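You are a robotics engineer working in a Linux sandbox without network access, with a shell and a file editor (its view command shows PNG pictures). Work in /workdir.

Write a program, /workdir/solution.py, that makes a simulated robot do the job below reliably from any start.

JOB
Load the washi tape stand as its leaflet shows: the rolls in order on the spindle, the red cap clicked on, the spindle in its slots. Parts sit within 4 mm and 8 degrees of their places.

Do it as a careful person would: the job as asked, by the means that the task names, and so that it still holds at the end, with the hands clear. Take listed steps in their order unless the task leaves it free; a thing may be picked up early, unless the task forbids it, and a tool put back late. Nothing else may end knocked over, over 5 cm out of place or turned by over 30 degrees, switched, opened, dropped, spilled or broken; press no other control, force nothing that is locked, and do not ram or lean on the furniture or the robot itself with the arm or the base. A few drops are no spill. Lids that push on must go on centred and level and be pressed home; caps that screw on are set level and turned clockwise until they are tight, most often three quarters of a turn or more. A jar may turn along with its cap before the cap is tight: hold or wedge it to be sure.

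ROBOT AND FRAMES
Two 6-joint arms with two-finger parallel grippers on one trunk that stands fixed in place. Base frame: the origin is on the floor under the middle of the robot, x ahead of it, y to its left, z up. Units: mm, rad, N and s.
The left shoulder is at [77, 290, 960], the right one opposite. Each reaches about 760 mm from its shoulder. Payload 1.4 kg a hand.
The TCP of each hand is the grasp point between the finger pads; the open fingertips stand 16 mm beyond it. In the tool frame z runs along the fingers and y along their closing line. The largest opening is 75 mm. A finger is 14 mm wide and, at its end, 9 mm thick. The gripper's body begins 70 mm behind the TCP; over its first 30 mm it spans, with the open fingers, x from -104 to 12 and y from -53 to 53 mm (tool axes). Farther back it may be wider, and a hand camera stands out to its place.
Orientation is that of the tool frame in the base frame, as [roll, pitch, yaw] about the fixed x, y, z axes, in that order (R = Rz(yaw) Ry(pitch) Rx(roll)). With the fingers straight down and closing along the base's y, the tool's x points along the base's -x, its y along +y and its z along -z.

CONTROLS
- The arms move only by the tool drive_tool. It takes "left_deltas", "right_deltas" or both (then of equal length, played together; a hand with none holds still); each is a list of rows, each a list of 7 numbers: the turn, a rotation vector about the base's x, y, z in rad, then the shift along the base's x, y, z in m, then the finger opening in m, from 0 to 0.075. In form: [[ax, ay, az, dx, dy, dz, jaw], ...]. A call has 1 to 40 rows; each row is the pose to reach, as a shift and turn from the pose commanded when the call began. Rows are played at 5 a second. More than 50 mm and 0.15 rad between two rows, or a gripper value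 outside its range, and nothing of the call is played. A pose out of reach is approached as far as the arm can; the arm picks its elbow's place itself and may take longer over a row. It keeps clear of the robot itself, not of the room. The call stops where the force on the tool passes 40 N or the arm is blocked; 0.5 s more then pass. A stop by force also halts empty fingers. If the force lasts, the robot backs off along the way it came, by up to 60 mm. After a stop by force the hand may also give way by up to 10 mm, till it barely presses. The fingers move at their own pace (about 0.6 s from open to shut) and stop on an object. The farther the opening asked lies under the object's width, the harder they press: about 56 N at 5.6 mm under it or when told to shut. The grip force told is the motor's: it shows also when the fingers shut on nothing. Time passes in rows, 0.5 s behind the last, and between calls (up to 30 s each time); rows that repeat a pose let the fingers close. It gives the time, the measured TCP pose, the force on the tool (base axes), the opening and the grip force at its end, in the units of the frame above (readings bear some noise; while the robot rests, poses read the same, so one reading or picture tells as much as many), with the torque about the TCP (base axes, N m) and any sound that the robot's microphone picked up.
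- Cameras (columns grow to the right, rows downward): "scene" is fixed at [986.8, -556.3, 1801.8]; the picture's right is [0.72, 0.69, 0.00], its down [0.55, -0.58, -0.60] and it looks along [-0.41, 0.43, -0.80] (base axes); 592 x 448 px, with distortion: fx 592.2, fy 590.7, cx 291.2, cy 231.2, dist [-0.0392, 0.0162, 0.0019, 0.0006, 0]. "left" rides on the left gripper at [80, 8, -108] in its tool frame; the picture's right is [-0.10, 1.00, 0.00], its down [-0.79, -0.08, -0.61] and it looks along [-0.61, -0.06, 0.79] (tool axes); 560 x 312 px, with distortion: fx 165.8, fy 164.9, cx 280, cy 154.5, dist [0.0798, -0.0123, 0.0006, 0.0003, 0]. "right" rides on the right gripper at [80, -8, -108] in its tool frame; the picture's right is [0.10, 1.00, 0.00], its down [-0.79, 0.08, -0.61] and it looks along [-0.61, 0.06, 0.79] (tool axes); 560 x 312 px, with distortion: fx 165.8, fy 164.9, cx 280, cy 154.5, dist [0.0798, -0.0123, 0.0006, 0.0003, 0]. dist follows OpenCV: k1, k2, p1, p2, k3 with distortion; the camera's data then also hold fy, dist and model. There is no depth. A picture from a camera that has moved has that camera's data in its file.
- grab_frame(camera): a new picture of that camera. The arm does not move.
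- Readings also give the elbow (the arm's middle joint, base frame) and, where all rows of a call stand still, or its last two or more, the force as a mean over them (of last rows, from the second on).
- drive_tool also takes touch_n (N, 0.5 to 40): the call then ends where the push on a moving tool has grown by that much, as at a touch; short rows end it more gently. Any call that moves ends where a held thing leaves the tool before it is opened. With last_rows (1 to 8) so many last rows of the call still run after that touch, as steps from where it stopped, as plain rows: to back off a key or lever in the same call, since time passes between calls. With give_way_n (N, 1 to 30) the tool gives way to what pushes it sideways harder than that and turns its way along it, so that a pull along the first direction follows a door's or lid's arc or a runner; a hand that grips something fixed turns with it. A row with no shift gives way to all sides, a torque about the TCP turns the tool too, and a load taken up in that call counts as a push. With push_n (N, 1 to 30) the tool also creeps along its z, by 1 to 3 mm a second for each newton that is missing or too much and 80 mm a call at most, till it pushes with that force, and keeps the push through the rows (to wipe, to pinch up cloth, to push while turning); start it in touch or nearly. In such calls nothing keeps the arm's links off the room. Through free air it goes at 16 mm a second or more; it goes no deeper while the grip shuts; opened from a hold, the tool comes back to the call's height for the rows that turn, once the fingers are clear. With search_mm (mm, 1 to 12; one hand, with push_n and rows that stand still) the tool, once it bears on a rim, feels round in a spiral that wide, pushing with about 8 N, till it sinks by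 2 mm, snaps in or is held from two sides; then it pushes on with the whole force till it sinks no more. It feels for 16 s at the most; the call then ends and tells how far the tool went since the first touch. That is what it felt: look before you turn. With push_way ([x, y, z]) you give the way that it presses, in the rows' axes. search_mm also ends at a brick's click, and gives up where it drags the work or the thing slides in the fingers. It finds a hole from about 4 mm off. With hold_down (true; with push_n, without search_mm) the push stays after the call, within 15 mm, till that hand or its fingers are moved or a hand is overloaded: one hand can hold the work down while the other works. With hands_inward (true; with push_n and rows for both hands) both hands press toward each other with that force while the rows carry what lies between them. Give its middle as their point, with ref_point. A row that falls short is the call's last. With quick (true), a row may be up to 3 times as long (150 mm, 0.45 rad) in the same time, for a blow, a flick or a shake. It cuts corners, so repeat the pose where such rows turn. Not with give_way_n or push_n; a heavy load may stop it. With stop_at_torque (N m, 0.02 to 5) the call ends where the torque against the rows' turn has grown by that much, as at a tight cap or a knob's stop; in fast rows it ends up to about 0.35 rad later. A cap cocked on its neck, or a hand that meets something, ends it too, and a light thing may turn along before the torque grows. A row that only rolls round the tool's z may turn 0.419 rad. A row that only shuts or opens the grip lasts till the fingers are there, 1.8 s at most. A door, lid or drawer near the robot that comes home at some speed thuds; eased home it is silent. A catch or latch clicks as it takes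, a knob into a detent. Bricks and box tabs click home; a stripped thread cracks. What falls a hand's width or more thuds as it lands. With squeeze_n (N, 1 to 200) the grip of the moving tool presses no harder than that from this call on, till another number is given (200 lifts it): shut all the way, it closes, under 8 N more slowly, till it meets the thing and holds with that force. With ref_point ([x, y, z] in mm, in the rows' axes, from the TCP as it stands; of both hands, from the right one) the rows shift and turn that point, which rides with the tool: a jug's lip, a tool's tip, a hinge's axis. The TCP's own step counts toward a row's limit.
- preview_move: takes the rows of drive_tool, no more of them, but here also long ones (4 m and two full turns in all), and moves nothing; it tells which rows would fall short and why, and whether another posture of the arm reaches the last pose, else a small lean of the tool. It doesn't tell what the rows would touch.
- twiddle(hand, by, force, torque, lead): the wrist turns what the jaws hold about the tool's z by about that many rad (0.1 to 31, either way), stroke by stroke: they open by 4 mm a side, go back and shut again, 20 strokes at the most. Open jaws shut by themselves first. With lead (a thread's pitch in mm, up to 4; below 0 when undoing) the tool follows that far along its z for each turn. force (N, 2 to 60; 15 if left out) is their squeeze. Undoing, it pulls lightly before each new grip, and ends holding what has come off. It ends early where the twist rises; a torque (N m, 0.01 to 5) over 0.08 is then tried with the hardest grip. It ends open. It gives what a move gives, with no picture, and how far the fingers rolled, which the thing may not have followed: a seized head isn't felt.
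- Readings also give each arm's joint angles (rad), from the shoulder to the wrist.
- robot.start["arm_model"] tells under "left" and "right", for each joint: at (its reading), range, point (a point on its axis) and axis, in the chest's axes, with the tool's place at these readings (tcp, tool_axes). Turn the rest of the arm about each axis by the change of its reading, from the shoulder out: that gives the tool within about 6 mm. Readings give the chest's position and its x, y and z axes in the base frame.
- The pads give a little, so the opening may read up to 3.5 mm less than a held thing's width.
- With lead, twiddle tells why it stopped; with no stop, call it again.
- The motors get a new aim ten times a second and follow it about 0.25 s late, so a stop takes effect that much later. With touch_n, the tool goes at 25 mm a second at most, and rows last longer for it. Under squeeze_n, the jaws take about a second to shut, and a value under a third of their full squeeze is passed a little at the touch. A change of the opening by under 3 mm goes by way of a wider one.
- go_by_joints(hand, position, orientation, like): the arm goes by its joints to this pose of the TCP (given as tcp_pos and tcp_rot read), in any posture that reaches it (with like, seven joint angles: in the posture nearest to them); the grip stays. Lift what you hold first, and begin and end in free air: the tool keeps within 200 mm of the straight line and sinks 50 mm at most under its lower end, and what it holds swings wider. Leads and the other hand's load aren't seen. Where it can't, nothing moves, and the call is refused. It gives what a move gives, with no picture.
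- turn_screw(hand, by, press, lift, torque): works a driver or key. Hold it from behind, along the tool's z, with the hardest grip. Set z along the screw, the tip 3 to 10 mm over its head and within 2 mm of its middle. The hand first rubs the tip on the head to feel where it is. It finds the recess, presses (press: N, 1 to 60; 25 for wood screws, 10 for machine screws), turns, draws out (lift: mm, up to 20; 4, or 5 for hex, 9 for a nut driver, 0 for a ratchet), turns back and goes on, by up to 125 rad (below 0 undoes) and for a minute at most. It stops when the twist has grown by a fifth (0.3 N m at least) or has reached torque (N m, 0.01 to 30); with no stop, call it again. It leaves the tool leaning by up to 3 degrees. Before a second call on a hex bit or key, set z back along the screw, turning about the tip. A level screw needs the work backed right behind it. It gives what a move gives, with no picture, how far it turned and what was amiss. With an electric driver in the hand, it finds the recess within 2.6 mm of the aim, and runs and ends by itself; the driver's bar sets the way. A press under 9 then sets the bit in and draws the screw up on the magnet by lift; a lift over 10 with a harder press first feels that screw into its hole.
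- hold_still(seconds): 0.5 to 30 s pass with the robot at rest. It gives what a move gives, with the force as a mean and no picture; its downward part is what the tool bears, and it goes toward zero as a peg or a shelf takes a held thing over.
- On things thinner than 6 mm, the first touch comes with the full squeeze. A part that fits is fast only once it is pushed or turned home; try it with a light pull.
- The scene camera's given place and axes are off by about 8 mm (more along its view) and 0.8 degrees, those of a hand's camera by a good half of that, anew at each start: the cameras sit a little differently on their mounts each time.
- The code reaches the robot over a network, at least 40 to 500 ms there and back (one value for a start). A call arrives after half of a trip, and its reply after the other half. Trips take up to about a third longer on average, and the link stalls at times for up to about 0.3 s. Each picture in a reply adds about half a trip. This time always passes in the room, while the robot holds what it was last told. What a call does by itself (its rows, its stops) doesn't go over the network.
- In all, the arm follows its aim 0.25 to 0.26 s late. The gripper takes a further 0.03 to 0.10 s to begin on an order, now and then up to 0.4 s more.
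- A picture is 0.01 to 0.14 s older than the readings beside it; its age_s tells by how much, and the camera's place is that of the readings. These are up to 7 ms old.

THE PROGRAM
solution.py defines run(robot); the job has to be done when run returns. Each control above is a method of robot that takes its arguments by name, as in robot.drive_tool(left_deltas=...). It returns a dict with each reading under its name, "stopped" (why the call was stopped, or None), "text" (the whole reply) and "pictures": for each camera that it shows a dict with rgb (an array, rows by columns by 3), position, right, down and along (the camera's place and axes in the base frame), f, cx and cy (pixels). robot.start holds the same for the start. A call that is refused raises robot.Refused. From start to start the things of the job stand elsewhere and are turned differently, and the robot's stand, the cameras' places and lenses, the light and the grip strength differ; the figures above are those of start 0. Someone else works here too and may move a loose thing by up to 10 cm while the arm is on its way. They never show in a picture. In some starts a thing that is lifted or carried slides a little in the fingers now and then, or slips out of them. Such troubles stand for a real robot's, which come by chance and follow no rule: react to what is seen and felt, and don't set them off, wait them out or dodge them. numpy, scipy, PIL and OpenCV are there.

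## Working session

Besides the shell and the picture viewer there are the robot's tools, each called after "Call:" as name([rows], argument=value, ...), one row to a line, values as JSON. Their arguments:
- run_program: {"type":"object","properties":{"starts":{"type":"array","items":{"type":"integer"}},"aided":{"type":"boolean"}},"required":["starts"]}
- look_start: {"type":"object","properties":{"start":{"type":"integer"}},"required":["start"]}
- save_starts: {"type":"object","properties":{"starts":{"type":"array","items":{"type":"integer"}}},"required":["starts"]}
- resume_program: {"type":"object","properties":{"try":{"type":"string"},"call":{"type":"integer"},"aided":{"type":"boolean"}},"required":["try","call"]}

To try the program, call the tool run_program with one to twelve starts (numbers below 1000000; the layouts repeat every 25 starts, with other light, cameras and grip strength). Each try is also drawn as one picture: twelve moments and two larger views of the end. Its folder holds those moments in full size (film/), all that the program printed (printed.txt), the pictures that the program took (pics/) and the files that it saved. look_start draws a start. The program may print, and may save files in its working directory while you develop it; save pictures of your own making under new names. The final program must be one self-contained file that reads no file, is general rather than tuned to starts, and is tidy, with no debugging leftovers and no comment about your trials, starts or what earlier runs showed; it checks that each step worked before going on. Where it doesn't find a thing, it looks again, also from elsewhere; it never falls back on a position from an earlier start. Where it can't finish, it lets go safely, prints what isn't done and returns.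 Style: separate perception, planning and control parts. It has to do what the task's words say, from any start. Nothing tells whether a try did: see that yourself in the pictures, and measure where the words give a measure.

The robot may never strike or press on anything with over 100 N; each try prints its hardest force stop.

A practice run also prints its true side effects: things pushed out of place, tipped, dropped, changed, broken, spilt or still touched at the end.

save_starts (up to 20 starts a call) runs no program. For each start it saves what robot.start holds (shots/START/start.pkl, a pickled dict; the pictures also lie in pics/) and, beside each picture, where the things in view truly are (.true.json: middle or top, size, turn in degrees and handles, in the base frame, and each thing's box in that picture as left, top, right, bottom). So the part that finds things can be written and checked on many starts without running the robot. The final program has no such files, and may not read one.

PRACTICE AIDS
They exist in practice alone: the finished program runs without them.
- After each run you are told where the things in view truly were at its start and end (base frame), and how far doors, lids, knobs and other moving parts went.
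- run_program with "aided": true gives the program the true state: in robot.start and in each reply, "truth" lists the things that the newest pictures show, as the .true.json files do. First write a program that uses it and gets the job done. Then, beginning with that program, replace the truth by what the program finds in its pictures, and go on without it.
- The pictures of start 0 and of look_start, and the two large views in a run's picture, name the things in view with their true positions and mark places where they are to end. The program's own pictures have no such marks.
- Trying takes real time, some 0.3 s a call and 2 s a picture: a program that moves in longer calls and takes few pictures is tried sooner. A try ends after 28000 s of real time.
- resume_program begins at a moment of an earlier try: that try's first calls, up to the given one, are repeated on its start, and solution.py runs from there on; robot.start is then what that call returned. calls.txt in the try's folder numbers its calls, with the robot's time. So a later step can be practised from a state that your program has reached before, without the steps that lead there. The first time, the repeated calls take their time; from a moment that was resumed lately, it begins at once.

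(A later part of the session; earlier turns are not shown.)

```bash
cd /workdir && cat src/30_tracker.py
```

```text
# ======================================================================================
# Perception: where everything is
# ======================================================================================

def spread(shift, tilt, spin=None):
    """A twist's covariance from the standard deviations of its shift and of its turn (degrees)."""
    turning = np.array([tilt, tilt, tilt if spin is None else spin]) * DEG
    return np.diag(np.r_[np.broadcast_to(shift, 3), turning] ** 2)


def spread_on_table(pose, shift, yaw):
    """The covariance of a thing that rests on the table at about this pose."""
    to_own_axes = adjoint(rigid(rotation=pose[:3, :3].T))
    return to_own_axes @ spread((shift, shift, 0.3), 0.3, yaw) @ to_own_axes.T


def settled(name, pose, rest):
    """The pose in this way of resting on the table that lies nearest to a measured one."""
    heading = (pose[:3, :3] @ rest[:3, :3].T)[:2, 0]
    result = on_table(0, 0, np.arctan2(heading[1], heading[0])) @ rest
    gap = carry(pose, SHAPES[name].middle) - carry(result, SHAPES[name].middle)
    return shifted(result, gap * (1, 1, 0))


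class Tracker:
    """A Kalman filter over a tree of frames: the tools, the cameras and the parts.

    The state of a tool is the error of its arm's joint readings. That of any other
    frame is its pose in the frame that it rides on."""

    JOINT_ERROR = np.array([0.02, 0.03, 0.03, 0.04, 0.04, 0.04])
    JOINT_DRIFT = np.array([0.003, 0.004, 0.004, 0.006, 0.006, 0.006])

    def __init__(self, start, chains):
        self.chains = chains
        frames = [*HANDS, *(hand + " camera" for hand in HANDS), "scene camera", *SHAPES]
        self.slots = {name: slice(6 * i, 6 * i + 6) for i, name in enumerate(frames)}
        self.covariance = np.zeros((6 * len(frames), 6 * len(frames)))
        self.parent = {name: None for name in SHAPES}
        self.local = {name: np.eye(4) for name in SHAPES}
        self.lost = set(SHAPES)
        self.joints, self.errors, self.openings, self.given_mounts = {}, {}, {}, {}
        for hand in HANDS:
            tool = pose_from_reading(start, hand)
            self.joints[hand] = chains[hand].read(start)
            self.errors[hand] = np.zeros(6)
            self.openings[hand] = start[hand + "_gripper_width"]
            self.loosen(hand, np.diag(self.JOINT_ERROR ** 2))
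            self.given_mounts[hand] = inverse(tool) @ Picture(start["pictures"][hand]).given_pose
            self.put(hand + " camera", hand, self.given_mounts[hand], spread((4, 4, 8), 0.5))
        self.put("scene camera", None, Picture(start["pictures"]["scene"]).given_pose,
                 spread((12, 12, 20), 1.2))

    def snapshot(self):
        return copy.deepcopy((self.covariance, self.parent, self.local, self.lost, self.errors))

    def restore(self, snapshot):
        self.covariance, self.parent, self.local, self.lost, self.errors = copy.deepcopy(snapshot)

    # ---- the tree of frames

    def put(self, name, parent, local, covariance):
        """Start a frame anew."""
        slot = self.slots[name]
        self.parent[name], self.local[name] = parent, local
        self.lost.discard(name)
        self.covariance[slot, :] = self.covariance[:, slot] = 0
        self.covariance[slot, slot] = covariance

    def loosen(self, name, covariance):
        self.covariance[self.slots[name], self.slots[name]] += covariance

    def detach(self, name, covariance):
        """Leave a part where it is now, riding on nothing."""
        self.put(name, None, self.pose(name), covariance)

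    def unsettle_rolls(self, name):
        """Allow for the play that the rolls have on a spindle which is lifted or lies."""
        play = 3 if self.parent["cap"] == name or self.is_upright(name) else 15
        for roll in set(self.group(name)[1:]).intersection(LEAFLET_ORDER):
            self.put(roll, name, rigid((seat_height(roll) + END_PLAY / 2) * UP),
                     spread((1.5, 1.5, play), 2))

    def lose(self, name):
        """Note that a part is gone from its place, with whatever rides on it."""
        self.detach(name, spread(0, 0))
        self.lost.add(name)

    def parts(self):
        """The parts whose places are known."""
        return [name for name in SHAPES if self.lost.isdisjoint(self.lineage(name))]

    def lineage(self, name):
        """A part and the frames that it rides on, directly or not."""
        return [] if name is None else [name] + self.lineage(self.parent.get(name))

    def group(self, name):
        """A part and the parts that are threaded on it."""
        return [name] + [part for part in STACK if self.parent[part] == name]

    def burden(self, name):
        """A part and all that rides on it, directly or not."""
        return [part for part in SHAPES if name in self.lineage(part)]

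    def holder(self, name):
        """The hand that a part rides on, if any."""
        return next((frame for frame in self.lineage(name) if frame in HANDS), None)

    def load(self, hand):
        """The part that a hand holds, if any."""
        return next((name for name in SHAPES if self.parent[name] == hand), None)

    def is_upright(self, name):
        return angle_between(self.pose(name)[:3, 2], UP) < 12 * DEG

    def true_joints(self, hand):
        return self.joints[hand] + self.errors[hand]

    def _locate(self, name):
        """A frame's pose in the base frame, and how its twist follows from the state."""
        slope = np.zeros((6, len(self.covariance)))
        if name is None:
            return np.eye(4), slope
        if name in HANDS:
            pose, jacobian = self.chains[name].tool_and_jacobian(self.true_joints(name))
            slope[:, self.slots[name]] = adjoint(rigid(rotation=pose[:3, :3].T)) @ jacobian
            return pose, slope
        pose, slope = self._locate(self.parent[name])
        slope = adjoint(inverse(self.local[name])) @ slope
        slope[:, self.slots[name]] += np.eye(6)
        return pose @ self.local[name], slope

    def _relate(self, name, frame):
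        (pose, slope), (origin, origin_slope) = self._locate(name), self._locate(frame)
        relative = inverse(origin) @ pose
        return relative, slope - adjoint(inverse(relative)) @ origin_slope

    def pose(self, name, frame=None):
        return self._relate(name, frame)[0]

    def doubt(self, name, frame=None):
        """The covariance of a frame's pose as seen from another."""
        slope = self._relate(name, frame)[1]
        return slope @ self.covariance @ slope.T

    # ---- readings

    def take_readings(self, reply):
        for hand in HANDS:
            joints = self.chains[hand].read(reply)
            way = np.abs(joints - self.joints[hand]).max()
            self.loosen(hand, np.diag(self.JOINT_DRIFT ** 2) * min(1.5, way / 0.5))
            self.joints[hand], self.openings[hand] = joints, reply[hand + "_gripper_width"]

    def measure(self, name, frame, pose, information, gradient=np.zeros(6)):
        """Take in a measurement of one frame's pose in another."""
        total = np.zeros(len(self.covariance))
        for _ in range(3):
            expected, slope = self._relate(name, frame)
            miss = twist_between(expected, pose) + slope @ total
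            across = self.covariance @ slope.T
            gain = across @ np.linalg.inv(np.eye(6) + information @ slope @ across)
            step = gain @ (gradient + information @ miss) - total
            total += step
            for hand in HANDS:
                self.errors[hand] = self.errors[hand] + step[self.slots[hand]]
            for other in self.local:
                self.local[other] = nudge(self.local[other], step[self.slots[other]])
        self.covariance -= gain @ information @ across.T
        self.covariance = (self.covariance + self.covariance.T) / 2

    # ---- pictures

    def robot_solids(self, camera):
        """The arms as (shape, frame) pairs, without the housing of the camera that looks."""
        solids = []
        for hand in HANDS:
            points = self.chains[hand].layout(self.true_joints(hand))[1]
            solids += [(finger_shape(side, self.openings[hand]), hand) for side in (-1, 1)]
            solids += [(solid_shape(finger_bulk(side, self.openings[hand])[-1]), hand)
                       for side in (-1, 1)]
            solids += [(solid_shape(PALM), hand), (solid_shape(WRIST), hand)]
            if camera != hand + " camera":
                solids += [(solid_shape(CAMERA_ROD), hand),
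                           (solid_shape(CAMERA_HOUSING), hand + " camera")]
                solids += [(solid_shape(limb(points[i], points[i + 1], LINK_RADIUS)), None)
                           for i in range(4)]
        return solids

    def calibrate_mount(self, hand, picture):
        """Find how a hand's camera truly sits, from the fingers in its picture."""
        camera = hand + " camera"
        fingers = [finger_shape(side, self.openings[hand]) for side in (-1, 1)]
        shape = Shape(fingers[0].pieces + fingers[1].pieces)
        shape.lines = fingers[0].lines + fingers[1].lines
        pose, doubt = self.pose(hand, camera), self.doubt(hand, camera)
        matches = [Match(picture, shape, Black(), shifted(pose, depth * UP), doubt, [])
                   for depth in range(-28, 29, 4)]
        for match in matches:
            match.slide_by_edges()
        match = max((match.refine() for match in matches), key=lambda match: match.quality)
        self.measure(hand, camera, match.pose, match.information, match.gradient)
        return match


class View:
    """One picture, tied to the tracker's frames."""

    def __init__(self, tracker, source, data):
        self.tracker, self.source, self.camera = tracker, source, source + " camera"
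        self.picture = Picture(data)
        self.robot = tracker.robot_solids(self.camera)
        self.matches, self.seen = {}, set()

    def solids(self, leave_out=()):
        to_camera = inverse(self.tracker.pose(self.camera))
        parts = [(SHAPES[name], name) for name in self.tracker.parts() if name not in leave_out]
        frames = {frame for _, frame in self.robot + parts}
        poses = {frame: to_camera @ self.tracker.pose(frame) for frame in frames}
        return [(shape, poses[frame]) for shape, frame in self.robot + parts]

    def match(self, name):
        pose, doubt = self.tracker.pose(name, self.camera), self.tracker.doubt(name, self.camera)
        fitted = name == "cap" and self.tracker.parent[name] == "spindle"
        colour = CAP_AGAINST_ROLLS if fitted else COLOURS[name]
        return Match(self.picture, SHAPES[name], colour, pose, doubt, self.solids([name]))

    def follow(self, names):
        """Update the parts that show where they are expected, the clearest first."""
        self.seen.difference_update(names)
        self.matches.update({name: self.match(name).fit() for name in names})
        changed = False
        for name in sorted(names, key=lambda n: -self.matches[n].quality * self.matches[n].in_view):
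            match = self.matches[name]
            if changed and not (match.good() and self._agrees(name, match)):
                match = self.matches[name] = self.match(name).fit()
            if match.good() and self._agrees(name, match):
                self.tracker.measure(name, self.camera, match.pose, match.information,
                                     match.gradient)
                self.seen.add(name)
                changed = True

    def _agrees(self, name, match):
        miss = twist_between(self.tracker.pose(name, self.camera), match.pose)
        miss += np.linalg.solve(match.information + np.linalg.inv(spread(10, 5)), match.gradient)
        doubt = self.tracker.doubt(name, self.camera)
        return miss @ np.linalg.solve(np.eye(6) + match.information @ doubt,
                                      match.information @ miss) < 30

    def missed(self, names):
        """Those of these parts that should show clearly but don't."""
        return [name for name in names if name not in self.seen and name in self.matches
                and self.matches[name].conspicuous()]

    def vote(self, names):
        """1 if any of these parts shows in its place, else -1 if one of them should, else 0."""
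        return 1 if self.seen.intersection(names) else -bool(self.missed(names))

    def evidence(self, names):
        """How strongly the picture speaks for or against these parts being where they are put."""
        matches = [(self.matches[name], name in self.seen) for name in names]
        return sum(max(-0.2 * match.in_view,
                       seen * match.quality * min(1, 0.4 + match.in_view) - 0.5)
                   for match, seen in matches)

    def follow_all(self):
        """Follow every part; allow for a part that slid in the fingers and an arm that strayed."""
        tracker, hand = self.tracker, self.source
        load = tracker.load(hand)
        if load:
            tracker.loosen(load, spread(1, 1))
        self.follow(tracker.parts())
        if load and not self.seen.intersection(tracker.group(load)):
            self._retry(load, spread(8, 12), tracker.group(load))
        still = [name for name in tracker.parts() if tracker.holder(name) is None]
        if hand in HANDS and len(self.missed(still)) > len(self.seen.intersection(still)):
            self._retry(hand, np.diag(tracker.JOINT_ERROR ** 2) / 2, still, at_least=2)

    def _retry(self, frame, slack, names, at_least=1):
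        """Follow some parts again with more doubt about a frame; keep that if it helps."""
        before, seen, matches = self.tracker.snapshot(), set(self.seen), dict(self.matches)
        self.tracker.loosen(frame, slack)
        self.follow(names)
        if len(self.seen) < len(seen) + at_least:
            self.tracker.restore(before)
            self.seen, self.matches = seen, matches

    def patches(self, name):
        """Rays to the patches of a part's colour that have about its size if on the table."""
        shape, camera = SHAPES[name], self.tracker.pose(self.camera)
        mask = (COLOURS[name].likeness(self.picture, WHOLE) > 0.45).astype(np.uint8)
        mask = cv2.morphologyEx(mask, cv2.MORPH_CLOSE, np.ones((3, 3), np.uint8))
        _, _, sizes, middles = cv2.connectedComponentsWithStats(mask)
        for area, middle in zip(sizes[1:, cv2.CC_STAT_AREA], middles[1:].round().astype(int)):
            sight = self.picture.rays[middle[1], middle[0]]
            ray = camera[:3, :3] @ sight
            if ray[2] > -0.15 or area < 12:
                continue
            reach = (TABLE_Z + min(shape.middle[2], 35) - camera[2, 3]) / ray[2]
            place = camera[:3, 3] + reach * ray
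            radius = shape.radius * self.picture.focal[0] / (reach * sight[2])
            share = area / (np.pi * radius ** 2)
            if reach > 0 and 0.04 < share < 2.5 and 150 < place[0] < 900 and abs(place[1]) < 600:
                yield ray

    def sightings(self, name, rests):
        """Where a part with its riders may lie in one of these ways: qualities, poses and ways."""
        camera, members = self.tracker.pose(self.camera), self.tracker.group(name)
        seats = {name: np.eye(4),
                 **{rider: rigid(seat_height(rider) * UP) for rider in members[1:]}}
        lead = "teal" if "teal" in members else name
        shape, local, solids = SHAPES[lead], seats[lead], self.solids(members)
        riders = [(SHAPES[member], inverse(local) @ seats[member])
                  for member in members if member != lead]

        def match_at(pose):
            seen = inverse(camera) @ pose
            doubt = spread_on_table(pose, 0.2 * shape.radius, 10) + spread(5, 4)
            return Match(self.picture, shape, COLOURS[lead], seen, doubt,
                         solids + [(rider, seen @ place) for rider, place in riders])

        for ray, (rest, headings) in itertools.product(self.patches(lead), rests):
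            for heading in headings:
                pose = on_table(0, 0, heading * DEG) @ rest @ local
                middle = carry(pose, shape.middle) - camera[:3, 3]
                pose = shifted(pose, ray * middle[2] / ray[2] - middle)
                match = match_at(pose)
                if riders and match.pixels >= 12:
                    sight = camera[:3, :3] @ match.sight
                    match = match_at(shifted(pose, (ray / ray[2] - sight / sight[2]) * middle[2]))
                if (match.in_view > 0.3 / len(members) and match.slide() > 0.2
                        and match.refine().good()):
                    yield match.quality, camera @ match.pose @ inverse(local), rest


class Ground:
    """A map of the table: where things other than the kit stand, and how high they may be."""

    CELL, TALLEST = 10.0, 280.0
    ORIGIN = np.array([260.0, -700.0])
    SIZE = (80, 140)

    def __init__(self):
        cells = np.moveaxis(np.indices(self.SIZE), 0, -1) * self.CELL + self.ORIGIN
        self.points = np.dstack([cells, np.full(self.SIZE, TABLE_Z)])
        self.bare = np.zeros(self.SIZE, int)
        self.taken = np.zeros(self.SIZE, int)
        self.heights = np.zeros(self.SIZE)

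    def add(self, view):
        """Mark the cells where a view shows bare table, and those where it shows something else."""
        picture, tracker = view.picture, view.tracker
        seen = carry(inverse(tracker.pose(view.camera)), self.points)
        pixels = picture.project(seen)
        known = np.isfinite(picture.cover(view.solids(), (slice(0, picture.height),
                                                          slice(0, picture.width))))
        known = cv2.dilate(known.astype(np.uint8), np.ones((7, 7), np.uint8))
        clear = picture.contains(pixels, 2) & (seen[..., 2] > 0) & (sample(known, pixels) == 0)
        places = np.array([tracker.pose(name)[:3, 3] for name in tracker.parts()]).reshape(-1, 3)
        distances = np.linalg.norm(self.points[:, :, None] - places, axis=-1)
        nearest = distances.min(axis=-1, initial=1e3)
        if (clear & (nearest < 70)).sum() < 30:
            return
        light = cv2.GaussianBlur(np.log(picture.rgb.mean(axis=2) + 5), (0, 0), 0.8)
        rough = cv2.morphologyEx(light, cv2.MORPH_GRADIENT, np.ones((3, 3), np.uint8))
        light -= np.percentile(sample(light, pixels)[clear & (nearest < 70)], 70)
        other = (light > 0.22) | (light < -0.8) | (rough > 0.15)
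        other = cv2.morphologyEx(other.astype(np.uint8), cv2.MORPH_CLOSE, np.ones((9, 9), np.uint8))
        other = sample(other, pixels) > 0
        self.bare += clear & ~other
        self.taken += clear & other
        unseen = (self.bare == 0) & (self.points[..., 0] > 450) & (nearest > 90)
        blocked = ((self.taken >= np.maximum(self.bare, 1)) | unseen).astype(np.uint8)
        for operation in (cv2.MORPH_OPEN, cv2.MORPH_CLOSE):
            blocked = cv2.morphologyEx(blocked, operation, np.ones((3, 3), np.uint8))
        inside = self.CELL * cv2.distanceTransform(blocked, cv2.DIST_L2, 5)
        heights = blocked * np.minimum(15 + 2.2 * inside, self.TALLEST)
        self.heights = cv2.dilate(heights.astype(np.float32), np.ones((3, 3), np.uint8))

    def intrusion(self, points):
        """How deep each point may lie in a foreign thing."""
        cells = ((points[..., :2] - self.ORIGIN) / self.CELL).round().astype(int)
        mapped = np.all((cells >= 0) & (cells < self.SIZE), axis=-1)
        cells = np.clip(cells, 0, np.array(self.SIZE) - 1)
        heights = self.heights[cells[..., 0], cells[..., 1]] * mapped
        return np.maximum(0, TABLE_Z + heights - points[..., 2]) * (heights > 0)


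class Guess:
    """A pose that a part may have in a frame. The less likely, the greater its handicap."""

    def __init__(self, parent, pose, doubt, handicap=0.0, view=None):
        self.parent, self.pose, self.doubt = parent, pose, doubt
        self.handicap, self.view = handicap, view
        self.evidence = self.quality = 0.0


class Senses:
    """Takes pictures and keeps the tracker and the map up to date."""

    def __init__(self, robot, chains):
        self.robot, self.tracker, self.ground = robot, Tracker(robot.start, chains), Ground()
        self.displaced = set()
        pictures = robot.start["pictures"]
        for hand in HANDS:
            self.tracker.calibrate_mount(hand, Picture(pictures[hand]))
        self.survey([View(self.tracker, source, pictures[source]) for source in ("scene", *HANDS)])

    def views(self, *sources):
        return [View(self.tracker, source, self.robot.grab_frame(camera=source)["pictures"][source])
                for source in sources]

    def look(self, *sources):
        """The parts that new pictures show in their places. Those seen elsewhere are displaced."""
        views = self.views(*sources)
        seen, gone = self._follow(views)
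        self.displaced = set()
        for name in gone:
            before = self.tracker.pose(name)
            if self._find(name, views):
                seen.add(name)
                after = self.tracker.pose(name)
                if (name == "stand" or np.linalg.norm((after - before)[:3, 3]) > 8
                        or angle_between(after[:3, 2], before[:3, 2]) > 20 * DEG):
                    self.displaced.add(name)
        return seen

    def survey(self, views=None):
        """Look with all cameras, search for whatever is gone from its place, and map the table."""
        tracker, views = self.tracker, views or self.views("scene", *HANDS)
        if "spindle" in tracker.lost:
            self._choose("spindle", views, self._guesses_in_slots())
        for name in self._follow(views)[1]:
            tracker.lose(name)
        for name in filter(None, map(tracker.load, HANDS)):
            if name == "cap" or sum(view.evidence(tracker.group(name)) for view in views) < 0.15:
                self._choose(name, views, self._guesses_in_hand(name))
        for name in SHAPES:
            if name in tracker.lost and name == "spindle":
                self._find_spindle(views)
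            elif name in tracker.lost:
                self._find(name, views)
        for view in views:
            self.ground.add(view)

    def _follow(self, views):
        """The parts that the views show in their places, and the loose ones that seem gone."""
        tracker = self.tracker
        for view in views:
            view.follow_all()
        gone = [name for name in tracker.parts() if tracker.parent[name] is None
                and sum(view.vote(tracker.burden(name)) for view in views) < 0]
        seen = set().union(*(view.seen for view in views))
        return seen.difference(*map(tracker.burden, gone)), gone

    def _try(self, name, views, guess):
        """Put a part where it is guessed to be, and note what the views say to that."""
        tracker, group = self.tracker, self.tracker.group(name)
        tracker.put(name, guess.parent, guess.pose, guess.doubt)
        tracker.unsettle_rolls(name)
        for view in sorted(views, key=lambda view: view is not guess.view):
            view.follow(group)
        guess.evidence = sum(view.evidence(group) for view in views) - guess.handicap
        guess.quality = max(view.evidence(group) for view in views)

    def _choose(self, name, views, *batches):
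        """Put a part at the guess that the views bear out best; tells whether they bear out any.
        A sure guess spares the later batches, but the cap looks much the same any way up."""
        before, tried = self.tracker.snapshot(), []
        for batch in batches:
            for guess in list(batch):
                self._try(name, views, guess)
                self.tracker.restore(before)
                if guess.quality > 0.15 and guess.evidence > -0.1:
                    tried.append(guess)
            if name != "cap" and any(guess.quality > 0.3 for guess in tried):
                break
        if tried:
            self._try(name, views, max(tried, key=lambda guess: guess.evidence))
        return bool(tried)

    def _guesses_on_table(self, name, views, rests, usual):
        """From the best sightings: the part flat on the table, or else propped up by something.
        A sighting deep inside a foreign thing is a drawing on a leaflet."""
        sightings = [(quality, pose, rest, view) for view in views
                     for quality, pose, rest in view.sightings(name, rests)
                     if self.ground.intrusion(carry(pose, SHAPES[name].middle)) < 80]
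        for _, pose, rest, view in sorted(sightings, key=lambda s: -s[0])[:2 if usual else 14]:
            flat = settled(name, pose, rest)
            yield Guess(None, flat, spread_on_table(flat, 20, 10), 0 if usual else 0.05, view)
            if not usual:
                yield Guess(None, pose, spread(12, 10), 0.25, view)

    def _guesses_on_spindle(self, name):
        """The next part in the order may have fallen onto the spindle, to its seat or not."""
        next_part = (*STACK, None)[len(self.tracker.group("spindle")) - 1]
        if "spindle" in self.tracker.parts() and next_part == name:
            for height in np.arange(seat_height(name), PEG_TOP + 6, 12):
                yield Guess("spindle", rigid(height * UP), spread(4, 8), 0.1)

    def _guesses_in_slots(self):
        """The loaded spindle may lie in the stand, either way round."""
        if "stand" in self.tracker.parts() and "cap" in self.tracker.group("spindle"):
            for pose in SLOT_POSES:
                yield Guess("stand", pose, spread(4, 4))

    def _guesses_in_hand(self, name):
        """A held part may have slid along its axis or swung between the pads."""
        hand = self.tracker.parent[name]
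        held = self.tracker.pose(name, hand)
        slides = carry(inverse(held), PAD)[2] - np.arange(8, 2 * SHAPES[name].middle[2], 16)
        angles = range(-175, 176, 25) if name == "cap" else range(-75, 76, 25)
        for slide, angle in itertools.product(slides, angles):
            swung = rigid(PAD, turn(angle * DEG * Y)) @ rigid(-PAD)
            yield Guess(hand, swung @ held @ rigid(slide * UP), spread(6, 10), abs(angle) / 1000)

    def _find(self, name, views):
        """Search the views for a part that no hand holds. Tells whether it was found."""
        tracker = self.tracker
        unusual = itertools.chain(self._guesses_on_table(name, views, RESTS[name], False),
                                  self._guesses_on_spindle(name))
        usual = [self._guesses_on_table(name, [view], RESTS[name][:1], True) for view in views]
        found = self._choose(name, views, *usual, unusual)
        if found and tracker.parent[name] and (
                name == "cap" or tracker.pose(name, "spindle")[2, 3] > seat_height(name) + 5):
            tracker.detach(name, spread(3, 3))
        return found

    def _find_spindle(self, views):
        """Search for the spindle with ever fewer parts on it: they may have come off as it fell."""
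        tracker, intact = self.tracker, self.tracker.snapshot()
        while not self._find("spindle", views):
            if len(tracker.group("spindle")) == 1:
                tracker.restore(intact)
                return
            tracker.lose(tracker.group("spindle")[-1])
        for name in tracker.group("spindle")[:0:-1]:
            before, place = tracker.snapshot(), tracker.pose(name)[:3, 3]
            if (any(name in view.seen for view in views) or not self._find(name, views)
                    or np.linalg.norm(tracker.pose(name)[:3, 3] - place) < 30):
                tracker.restore(before)
                return
```

```bash
cd /workdir && cat src/40_planning.py
```

```text
# ======================================================================================
# Planning
# ======================================================================================

DOWN = np.diag([-1.0, 1.0, -1.0])
LET_GO = 13.0
STEEPEST_FALL = 55.0
BULKS = {**SHAPES, "stand": solid_shape(SHAPES["stand"].corners)}
SPINS = rigid(rotation=turns(UP, np.arange(0, 360, 10) * DEG))


class Grip:
    """A way to hold a round part: the tool's pose on it, and how wide it is between the pads."""

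    def __init__(self, tool, width, cost=0.0, opening=None):
        self.tool, self.width, self.cost = tool, width, cost
        self.opening = min(FULL_OPENING, width + 24) if opening is None else opening
        self.tilt = np.arctan2(-tool[2, 0], -tool[2, 2]) / DEG
        self.spin_costs = np.zeros(len(SPINS))


def grip_at(tilt, height, width, cost=0.0):
    """The pads at this height; the fingers lean off the axis with the camera toward the foot."""
    rotation = turn(-tilt * DEG * Y) @ DOWN
    return Grip(rigid(height * UP - rotation @ PAD, rotation), width, cost)


def low_grip(tilt, floor, width):
    """The grip whose fingertips end at this height on the part."""
    sine, cosine = np.sin(tilt * DEG), np.cos(tilt * DEG)
    height = floor + (FINGERTIP[2] - PAD[2]) * cosine + 7 * abs(sine) - PAD[0] * sine
    return grip_at(tilt, height, width, ((tilt - 15) / 30) ** 2)


def hook(tilt, roll, height):
    """Shut fingertips that dip this far into a roll's core and bear on its near rim."""
    rotation = turn(-tilt * DEG * Y) @ DOWN @ turn(roll * DEG * UP)
    tip = (-CORE_RADIUS / 4, 0, height)
    return Grip(rigid(tip - rotation @ FINGERTIP, rotation), 0, (roll / 90) ** 2 / 2, opening=0)


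def grips_for(members, upright=True):
    """The grips worth trying on a part; members are the part and those that ride on it."""
    name, barrel = members[0], 2 * JOURNAL_RADIUS
    if "cap" in members[1:]:
        bands = [("teal", 0.5, 0.3), ("teal", 0.72, 0.0), ("blue", 0.45, 1.0)]
        return [grip_at(tilt, seat_height(roll) + share * ROLL_HEIGHT[roll],
                        2 * ROLL_RADIUS[roll], cost)
                for roll, share, cost in bands
                for tilt in (-90, -60, -52, -46, -40, -35, 20, 35, 50, 56, 62, 90)]
    if name == "spindle":
        bands = [(BARREL_TOP + 8, 2 * PEG_RADIUS, 2.0), (84, barrel, 0.0), (66, barrel, 0.5)]
        return [grip_at(tilt, height, width, cost) for height, width, cost in bands
                for tilt in ((-40, 10, 30, 50) if upright else (-60, -45, 60, 70, 78))]
    if name == "cap":
        floor, width = CAP_FLANGE + 4, barrel
        across = [grip_at(tilt, CAP_FLANGE + 9, barrel) for tilt in (72, 80, 90, 100, 115, 140)]
        across += [grip_at(tilt, CAP_FLANGE / 2, 2 * FLANGE_RADIUS, 0.5)
                   for tilt in (-165, -140, -125, -100, -70, -60, 80, 92, 115, 140, 150, 165)]
    else:
        floor, width = max(3.0, ROLL_HEIGHT[name] - 17), 2 * ROLL_RADIUS[name]
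        across = [grip_at(tilt, ROLL_HEIGHT[name] / 2, width) for tilt in (-55, 62, 75, 90, 102)]
    grips = [low_grip(tilt, floor, width) for tilt in (5, 12, 20, 28, 35, 41, 46, 50, 53)]
    return grips if upright else grips[::2] + across


def slants_for(name, tilt):
    """The slants at which a part that is gripped with this tilt can be set down, with their costs.
    From a slight slant it falls upright when let go. Failing that, it is laid down."""
    slants = {0.0: 0.0}
    if name != "spindle" and not -15 < tilt < 55:
        slants.update({tilt - lean: abs(tilt - lean) / 25
                       for lean in ((50, 42) if tilt > 0 else (-12, -24))
                       if abs(tilt - lean) < STEEPEST_FALL})
    if name == "spindle" or abs(tilt) > 55:
        for rest, _ in RESTS[name][1:]:
            slant = angle_between(rest[:3, 2], UP) / DEG
            slants[np.copysign(slant, tilt)] = slant / 12 + 20 * (name == "spindle")
    return slants


def slanted(name, grip):
    """A grip as the table sees it, for each slant at which the part can be set down. A part that
    is laid down should point its top at the robot, from where it can be stood up."""
    shape, grips = SHAPES[name], []
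    corners = np.vstack([shape.corners, carry(grip.tool, finger_sections(1, 0)[0])])
    for slant, cost in slants_for(name, grip.tilt).items():
        rotation = turn(slant * DEG * grip.tool[:3, 1])
        middle, lowest = rotation @ shape.middle, (corners @ rotation[2]).min()
        grips.append(Grip(rigid((*-middle[:2], -lowest), rotation) @ grip.tool, grip.width, cost))
        if abs(slant) > STEEPEST_FALL:
            grips[-1].spin_costs = 5 * np.maximum(0, 0.4 + SPINS[:, 0, :3] @ rotation[:, 2])
    return grips


def landings(name):
    """The poses on the spindle where a part may be let go. The first roll may slide a little."""
    drops = {"cap": [0], LEAFLET_ORDER[0]: [2, 10, 18]}.get(name, [2])
    return rigid((seat_height(name) + np.array(drops))[:, None] * UP)


def lead_in(name):
    """How far a part is lowered onto its seat."""
    return PEG_TOP + 15 - seat_height(name)


def unwieldiness(name, grip):
    """What it costs to fit a part with this grip: a slanted hand gives way as it presses."""
    if name != "cap":
        return 0.0
    return np.inf if abs(grip.tilt) > 44 else (max(0.0, grip.tilt - 20) / 10) ** 2


def shortfall(gap, least, ample):
    """A cost: zero for an ample gap, growing as it narrows, and infinite below the least."""
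    return np.where(gap < least, np.inf, 3 * np.clip((ample - gap) / (ample - least), 0, 1) ** 2)


def least(costs):
    """The index of the smallest cost."""
    return np.unravel_index(costs.argmin(), costs.shape)


class Move:
    """What a hand is to do next with a part: "pick" it, "drag" it, "set down" or "deliver" it.

    tool is where the hand goes for that, part is the part's pose there, and pull is how far it
    is dragged. cost covers all the moves up to the delivery."""

    def __init__(self, action=None, cost=np.inf, hand=None, grip=None, tool=None, part=None,
                 pull=None):
        self.action, self.cost, self.hand = action, cost, hand
        self.grip, self.tool, self.part, self.pull = grip, tool, part, pull

    def __lt__(self, other):
        return self.cost < other.cost


class Planner:
    """Chooses postures and ways that the arms can reach without touching what they shouldn't."""

    GOOD_ENOUGH, DETOUR, LAST_RESORT = 4.0, 2.0, 6.0
    EASY_ELBOW_BEND, HOLDING_CARE, FITTING_CARE = 1.1, 10.0, 55.0
    DRAGS = np.arange(9.0, 55, 9)

    def __init__(self, tracker, ground):
        self.tracker, self.ground, self.chains = tracker, ground, tracker.chains
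        self.failures = {hand: [] for hand in HANDS}
        self.first_places = [tracker.pose(name)[:3, 3] for name in tracker.parts()]
        self.finger_skins = {side: np.vstack([Convex(c).skin(8) for c in finger_bulk(side, 0)[:2]])
                             for side in (-1, 1)}
        self.carriage_skins = {side: Convex(finger_bulk(side, 0)[2]).skin(11) for side in (-1, 1)}
        self.body_skins = {}
        for hand in HANDS:
            housing = carry(tracker.given_mounts[hand], CAMERA_HOUSING)
            self.body_skins[hand] = np.vstack([Convex(PALM).skin(10), Convex(WRIST).skin(20),
                                               Convex(CAMERA_ROD).skin(14),
                                               Convex(housing).skin(12)])
        self.part_skins = {name: np.vstack([solid.skin(10) for solid, _ in shape.pieces])
                           for name, shape in SHAPES.items()}

    # ---- clearances

    def obstacles(self, leave_out=(), shapes=SHAPES):
        """The parts that no hand holds, as (shape, pose) pairs."""
        return [(shapes[name], self.tracker.pose(name)) for name in self.tracker.parts()
                if name not in leave_out and self.tracker.holder(name) is None]

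    @staticmethod
    def gaps(points, obstacles):
        """For each set of points in a stack, its least distance from the obstacles, up to 60."""
        gaps = np.full(points.shape[:-1], 60.0)
        for shape, pose in obstacles:
            squares = np.sum((points - carry(pose, shape.middle)) ** 2, axis=-1)
            near = squares < (shape.radius + 30) ** 2
            if near.any():
                distances = shape.distance(carry(inverse(pose), points[near]))
                gaps[near] = np.minimum(gaps[near], distances)
        return gaps.min(axis=-1)

    def skeleton(self, hand, joints):
        """Points along the middle of the arm, from the elbow to the fingertips and the camera."""
        tool, points, _ = self.chains[hand].layout(joints)
        ends = carry(tool, [(-44, 0, -167), (-44, 0, -70), (0, 0, 0), (80, 0, -108)])
        links = [points[..., i, :] * share + points[..., i + 1, :] * (1 - share)
                 for i in (1, 2) for share in (0, 0.25, 0.5, 0.75)]
        return np.concatenate([np.stack(links, axis=-2), ends], axis=-2)

    def clearances(self, hand, joints, openings, finger_obstacles, body_obstacles):
        """For a stack of postures: the gap round the fingers at all these openings, that round
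        the rest of the hand, and how deep the arm may be in foreign things."""
        tools = self.chains[hand].tool(joints)
        fingers, carriages = (np.vstack([skins[side] + side * opening / 2 * Y
                                         for side in (-1, 1) for opening in set(openings)])
                              for skins in (self.finger_skins, self.carriage_skins))
        fingers = carry(tools, fingers)
        body = carry(tools, np.vstack([self.body_skins[hand], carriages]))
        finger_gap = np.minimum(self.gaps(fingers, finger_obstacles),
                                fingers[..., 2].min(axis=-1) - TABLE_Z + 4)
        body_gap = np.minimum(self.gaps(body, body_obstacles), body[..., 2].min(axis=-1) - TABLE_Z)
        skeleton = self.skeleton(hand, joints)
        hull = np.concatenate([fingers[:, ::5], body[:, ::3], skeleton[:, :9] - LINK_RADIUS * UP],
                              axis=1)
        return finger_gap, body_gap, self.ground.intrusion(hull).max(axis=-1)

    def room_from_robot(self, hand, joints):
        """How far the hand stays outside the zones that the robot guards round its trunk, its
        own shoulder and the other arm when that is parked."""
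        skeleton = self.skeleton(hand, joints - self.tracker.errors[hand])
        camera, shoulder = skeleton[:, -1], self.chains[hand].points[1]
        trunk = np.maximum(skeleton[:, 8:, 0] - 195,
                           skeleton[:, 8:, 2] - shoulder[2] + 40).min(axis=1)
        own = np.maximum(np.linalg.norm((camera - self.chains[hand].base)[:, :2], axis=1) - 115,
                         camera[:, 2] - shoulder[2] - 70)
        other = other_hand(hand)
        parked = self.skeleton(other, self.chains[other].solve(self.parking(other))[0])
        apart = np.linalg.norm(skeleton[:, :, None] - parked, axis=-1).min(axis=(1, 2)) - 150
        return np.minimum.reduce([trunk, own, apart / 3])

    # ---- postures

    def reach(self, hand, tools, care, seed=None):
        """The postures for a stack of tool poses, and a cost for how awkward they are. The more
        care the work takes, the more a stretched elbow counts."""
        chain = self.chains[hand]
        joints, reached = chain.solve(tools, seed, margin=0.02)
        read = joints - self.tracker.errors[hand]
        room = np.minimum(read - chain.low, chain.high - read)
        cost = (shortfall(room, 0.06, np.array([0.3, 0.3, 0.45, 0.25, 0.3, 0.25])).sum(axis=-1) / 2
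                + 0.25 * ((joints[..., 4] - np.pi / 2) ** 2 + joints[..., 5] ** 2)
                + care * np.maximum(0, self.EASY_ELBOW_BEND - read[..., 2]) ** 2)
        return joints, np.where(reached, cost, np.inf)

    def rate(self, hand, tools, rises, openings, finger_obstacles, body_obstacles, care=0.0):
        """What it costs to bring the tool down onto each of these poses from so far above."""
        costs, stand = np.full(len(tools), np.inf), self.obstacles(("spindle", *STACK), BULKS)
        lowest = carry(tools, np.vstack([PALM, [(80, 0, -108)]]))[..., 2].min(axis=-1)
        wrists = carry(tools, (-44, 0, -167)) - self.chains[hand].points[1]
        index = np.flatnonzero((lowest > TABLE_Z) & (np.linalg.norm(wrists, axis=-1) < 640))
        if len(index):
            joints, cost = self.reach(hand, tools[index], care)
            above = shifted(tools[index], rises[index, None] * UP)
            cost = (cost + self.reach(hand, above, care, joints)[1]) / 2
            index, joints, cost = (a[np.isfinite(cost)] for a in (index, joints, cost))
        if len(index):
            fingers, body, intrusion = self.clearances(hand, joints, openings,
                                                       finger_obstacles, body_obstacles)
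            hemmed_in = self.gaps(carry(tools[index], self.body_skins[hand][::3]), stand) < 4
            costs[index] = (cost + shortfall(fingers, 0.5, 8) + shortfall(body, 4, 18)
                            + 2 * hemmed_in + shortfall(self.room_from_robot(hand, joints), 0, 25)
                            + 1.5 * (intrusion > 0) + intrusion / 8)
        for failed in self.failures[hand]:
            near = np.linalg.norm(carry(tools, PALM[[0, -1]]) - carry(failed, PALM[[0, -1]]),
                                  axis=-1)
            costs += 2.5 * np.clip(1.5 - near.max(axis=-1) / 50, 0, 1)
        return costs

    def members_at(self, name, pose):
        """A part and its riders as (shape, pose) pairs, with the part at this pose."""
        return [(SHAPES[member], pose @ self.tracker.pose(member, name))
                for member in self.tracker.group(name)]

    def gone_before(self, name):
        """The loose parts that will have left the table when it is this part's turn."""
        earlier = STACK[:STACK.index(name)] if name in STACK else ()
        return [part for part in earlier if self.tracker.parent[part] is None]

    def headroom(self, name, pose, tools):
        """How far the tool must rise from these poses for its fingertips to clear a part."""
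        top = max(carry(at, shape.corners)[:, 2].max() for shape, at in self.members_at(name, pose))
        return np.maximum(25, top + 28 - tools[..., 2, 3])

    def holds(self, name, poses, grips, wanted=True, rise=0.0, openings=None, care=HOLDING_CARE):
        """By hand, grip and pose of a part: the least cost of holding it so, and the tool's pose.
        wanted tells by hand and grip which ones to work out."""
        costs = np.full((len(HANDS), len(grips), len(poses)), np.inf)
        tools = np.zeros(costs.shape + (4, 4))
        members = self.tracker.group(name)
        others = self.obstacles(members + self.gone_before(name))
        openings = openings or [max(grip.opening for grip in grips)]
        between_rolls = len(members) > 1 and "cap" not in members
        if between_rolls:
            openings = [2 * JOURNAL_RADIUS, max(openings)]
        for h, row in enumerate(np.broadcast_to(wanted, costs.shape[:2])):
            chosen = np.flatnonzero(row)
            for p, pose in enumerate(poses if len(chosen) else ()):
                options = np.concatenate([pose @ SPINS @ grips[g].tool for g in chosen])
                rises = np.maximum(rise, self.headroom(name, pose, options))
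                own = self.members_at(name, pose)
                round_fingers = others + own[1:] * between_rolls
                round_body = others + own * (self.tracker.holder(name) is None)
                rated = self.rate(HANDS[h], options, rises, openings, round_fingers, round_body,
                                  care).reshape(len(chosen), -1)
                rated += [grips[g].spin_costs for g in chosen]
                costs[h, chosen, p] = rated.min(axis=1)
                best = rated.argmin(axis=1) + len(SPINS) * np.arange(len(chosen))
                tools[h, chosen, p] = options[best]
        return costs, tools

    # ---- moves

    def releases(self, name, goals, grips, wanted, rise=0.0, care=HOLDING_CARE):
        """Like holds, for poses where the part is let go."""
        widths = [grip.width for grip in grips]
        openings = [min(widths), max(widths) + LET_GO]
        return self.holds(name, goals, grips, wanted, rise, openings, care)

    def set_downs(self, name, spots, grips, wanted):
        """Like releases, for the best slant of the part with each grip."""
        options = [(g, option) for g, grip in enumerate(grips) for option in slanted(name, grip)]
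        owners, options = np.array([g for g, _ in options]), [option for _, option in options]
        costs, tools = self.releases(name, spots, options, np.array(wanted)[:, owners])
        costs += np.array([[option.cost] for option in options])
        best = np.stack([np.where(owners[:, None] == g, costs, np.inf).argmin(axis=1)
                         for g in range(len(grips))], axis=1)
        return (np.where(owners[best] == np.arange(len(grips))[:, None],
                         np.take_along_axis(costs, best, axis=1), np.inf),
                np.take_along_axis(tools, best[..., None, None], axis=1))

    def deliveries(self, name, goals, grips, wanted, rise):
        costs, tools = self.releases(name, goals, grips, wanted, rise, self.FITTING_CARE)
        return costs + np.array([[unwieldiness(name, grip)] for grip in grips]), tools

    def room_at(self, name, places):
        """The gap that a part would have round it at these places on the table. The map is
        coarse: a place that it marks as taken counts as cramped."""
        rim = ring(SHAPES[name].corners[:, 0].max(), 8, 12)
        points = np.asarray(places)[..., None, :] + rim
        gaps = self.gaps(points, self.obstacles(self.tracker.group(name)))
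        return np.minimum(gaps, np.where(self.ground.intrusion(points).max(axis=-1) > 0, 3, np.inf))

    def spots(self, name):
        """Roomy places among those where the kit stood, where a part can be set down."""
        pairs = itertools.combinations_with_replacement(self.first_places, 2)
        places = np.array([(*(a + b)[:2] / 2, TABLE_Z) for a, b in pairs])
        merit = np.minimum(self.room_at(name, places), 45) - np.abs(places[:, 0] - 430) / 10
        spots = []
        for place in places[np.argsort(-merit)]:
            apart = all(np.linalg.norm(place - spot) > 50 for spot in spots)
            if apart and self.room_at(name, place) > 15:
                spots.append(place)
        return [rigid(place) for place in spots[:6]]

    def loading_cost(self, name, pose):
        """What it would cost to fit this part, and at last the cap, on a spindle at this pose."""
        return max(self.deliveries(part, pose @ landings(part), grips_for([part]), True,
                                   lead_in(part))[0].min() for part in {name, "cap"})

    def stopovers(self, name, goals, rise):
        """Places where a part can change hands or grips, and the cost of going on from each."""
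        spots, grips = self.spots(name), grips_for(self.tracker.group(name))
        onward = self.deliveries(name, goals, grips, True, rise)[0].min(axis=2, keepdims=True)
        picks = self.holds(name, spots, grips, np.isfinite(onward[..., 0]))[0]
        costs = picks + onward + np.array([[grip.cost] for grip in grips])
        return spots, costs.min(axis=(0, 1)) + self.DETOUR

    def next_move(self, name, goals, rise=0.0):
        """The next move toward one of a part's goal poses, which it is lowered onto by rise."""
        if self.tracker.holder(name):
            return self._carry_on(name, goals, rise)
        upright = self.tracker.is_upright(name)
        grips = grips_for(self.tracker.group(name), upright)
        move = self._pick(name, grips, goals, rise)
        if move.cost > self.LAST_RESORT and name in LEAFLET_ORDER and upright:
            move = min(move, self._drag(name))
        if not np.isfinite(move.cost):
            for width in {grip.width for grip in grips}:
                narrow = [Grip(grip.tool, width, grip.cost, width + 11)
                          for grip in grips if grip.width == width]
                move = min(move, self._pick(name, narrow, goals, rise))
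        return move

    def _pick(self, name, grips, goals, rise):
        poses = [self.tracker.pose(name)]
        if name in LEAFLET_ORDER and not self.tracker.is_upright(name):
            poses.append(poses[0] @ upside_down(name))
        costs, tools = self.holds(name, poses, grips)
        picks, ways_up = costs.min(axis=2) + [grip.cost for grip in grips], costs.argmin(axis=2)
        usable = np.isfinite(picks)
        onward = self.deliveries(name, goals, grips, usable, rise)[0].min(axis=2)
        if usable.any() and (picks + onward).min() > picks.min() + self.GOOD_ENOUGH:
            spots, later = self.stopovers(name, goals, rise)
            costs = self.set_downs(name, spots, grips, usable)[0] + later
            onward = np.minimum(onward, costs.min(axis=2, initial=np.inf))
        h, g = least(picks + onward)
        return Move("pick", picks[h, g] + onward[h, g], HANDS[h], grips[g],
                    tools[h, g, ways_up[h, g]], poses[0])

    def _drag(self, name):
        """Hook a roll that lies too far off and pull it toward an arm."""
        pose, best = self.tracker.pose(name), Move()
        hooks = [hook(tilt, roll, ROLL_HEIGHT[name] - 4)
                 for tilt in (36, 44, 50, 56, 60) for roll in (-90, -68, -45, 0, 45, 68, 90)]
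        costs, tools = self.holds(name, [pose], hooks)
        others = self.obstacles([name])
        for h, g in np.argwhere(np.isfinite(costs[..., 0])):
            tool, hand = tools[h, g, 0], HANDS[h]
            inward = unit((self.chains[hand].base - pose[:3, 3]) * (1, 1, 0))
            for angle in (0, -20, 20, -40, 40):
                way = turn(angle * DEG * UP) @ inward
                pulls = self.DRAGS[:, None] * way
                rises = np.full(len(pulls), 25)
                along = (self.rate(hand, shifted(tool, pulls), rises, [0], others, others) / 4
                         + shortfall(self.room_at(name, pose[:3, 3] + pulls), 2, 20))
                along = np.maximum.accumulate(along) + shortfall(self.DRAGS, 25, 70)
                cost = (self.LAST_RESORT + costs[h, g, 0] / 4 + along.min() + hooks[g].cost
                        + 2 * angle_between(-way, tool[:3, 2] * (1, 1, 0)))
                pull = pulls[along.argmin()]
                best = min(best, Move("drag", cost, hand, hooks[g], tool, pose, pull))
        return best

    def _carry_on(self, name, goals, rise):
        hand = self.tracker.holder(name)
        grip = Grip(self.tracker.pose(hand, name), self.tracker.openings[hand])
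        costs, tools = self.deliveries(name, goals, [grip], [[h == hand] for h in HANDS], rise)
        index = least(costs)
        move = Move("deliver", costs[index], hand, grip, tools[index], goals[index[2]])
        if move.cost > self.GOOD_ENOUGH:
            move = min(move, self.set_down(name, *self.stopovers(name, goals, rise)))
        return move

    def set_down(self, name, spots, later=0.0):
        """The best of these spots for a held part, given what it costs to go on from each."""
        hand = self.tracker.holder(name)
        grip = Grip(self.tracker.pose(hand, name), self.tracker.openings[hand])
        if not spots:
            return Move()
        costs, tools = self.set_downs(name, spots, [grip], [[h == hand] for h in HANDS])
        index = least(costs + later)
        return Move("set down", (costs + later)[index], hand, grip, tools[index],
                    tools[index] @ inverse(grip.tool))

    def parking(self, hand):
        """A tool pose high up near the arm's shoulder, with the camera toward the work."""
        base = self.chains[hand].base
        inward = -np.sign(base[1]) * 35 * DEG
        return rigid((base[0] + 180, 1.05 * base[1], TABLE_Z + 285),
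                     turn(inward * UP) @ turn(-8 * DEG * Y) @ DOWN)

    def clear_height(self, hand):
        """The height at which the tool, with its load, is above the parts round it."""
        tracker, tool = self.tracker, self.tracker.pose(hand)
        hanging = [tool[2, 3] - carry(tracker.pose(name), SHAPES[name].corners)[:, 2].min()
                   for name in tracker.parts() if tracker.holder(name) == hand]
        tops = [carry(pose, shape.corners)[:, 2].max() for shape, pose in self.obstacles()
                if np.linalg.norm((pose - tool)[:2, 3]) < shape.radius + 45]
        return max(tops + [TABLE_Z + 40]) + max(hanging + [FINGERTIP[2]]) + 20

    def lookouts(self):
        """Hands and tool poses from which their cameras see the table from several sides."""
        for hand in HANDS:
            yield hand, self.parking(hand)
        for (ahead, aside), hand in itertools.product(((400, 0), (430, 300), (490, 130)), HANDS):
            base = self.chains[hand].base
            place = np.array([ahead, np.sign(base[1]) * aside, TABLE_Z + 200])
            heading = np.arctan2(*(place - base)[1::-1])
            tool = rigid(place, turn(heading * UP) @ turn(-20 * DEG * Y) @ DOWN)
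            if self.rate(hand, tool[None], np.zeros(1), [FULL_OPENING], [], [])[0] < 1.5:
                yield hand, tool

    # ---- ways

    def way(self, hand, goal, opening):
        """Postures that lead from where the arm is to a tool pose, over what stands between."""
        chain, start = self.chains[hand], self.tracker.true_joints(hand)
        end = chain.solve(goal, margin=0.02)[0]
        if np.linalg.norm(carry(chain.tool(end), PALM) - carry(goal, PALM), axis=1).max() > 20:
            return None
        obstacles, options = self.obstacles(shapes=BULKS), []
        load = [carry(self.tracker.pose(name, hand), self.part_skins[name])
                for name in self.tracker.parts() if self.tracker.holder(name) == hand]
        ends = chain.tool(np.array([start, end]))
        for height in (0, 70, 110, 150, 190, 240, 300):
            rises = np.maximum(0, TABLE_Z + height - ends[:, 2, 3])
            over = chain.solve(shifted(ends, rises[:, None] * UP), np.array([start, end]), 0.08)[0]
            corners = [start] + [q for q, rise in zip(over, rises) if rise > 0] + [end]
            path = np.vstack([np.linspace(a, b, 2 + int(np.abs(a - b).max() / 0.04))
                              for a, b in zip(corners, corners[1:])])
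            fingers, body, intrusion = self.clearances(hand, path, [opening], obstacles, obstacles)
            gaps = np.minimum(fingers, body)
            if load:
                points = carry(chain.tool(path), np.vstack(load))
                gaps = np.minimum.reduce([gaps, self.gaps(points, obstacles),
                                          points[..., 2].min(axis=-1) - TABLE_Z])
                intrusion = np.maximum(intrusion,
                                       self.ground.intrusion(points - 15 * UP).max(axis=-1))
            tools = chain.tool(path)[:, :3, 3]
            wanted = np.minimum.reduce([np.full(len(path), 22.0)] + [
                gaps[i] + 0.4 * np.linalg.norm(tools - tools[i], axis=1) - 2 for i in (0, -1)])
            room = self.room_from_robot(hand, path)
            fault = (np.maximum(0, wanted - gaps).max()
                     + np.maximum(0, min(10, room[0], room[-1]) - room).max() / 2
                     + np.maximum(0, intrusion - max(intrusion[0], intrusion[-1])).max() / 5)
            options.append((fault + height / 200, np.array(corners)))
            if fault == 0:
                break
        return min(options, key=lambda option: option[0])[1]


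def aligned(tool, part, goal):
    """The tool's pose after the least move that lays a held part's axis onto the goal's."""
    rotation = swing(part[:3, 2], goal[:3, 2])
    return rigid(goal[:3, 3] + rotation @ (tool[:3, 3] - part[:3, 3]), rotation @ tool[:3, :3])
```

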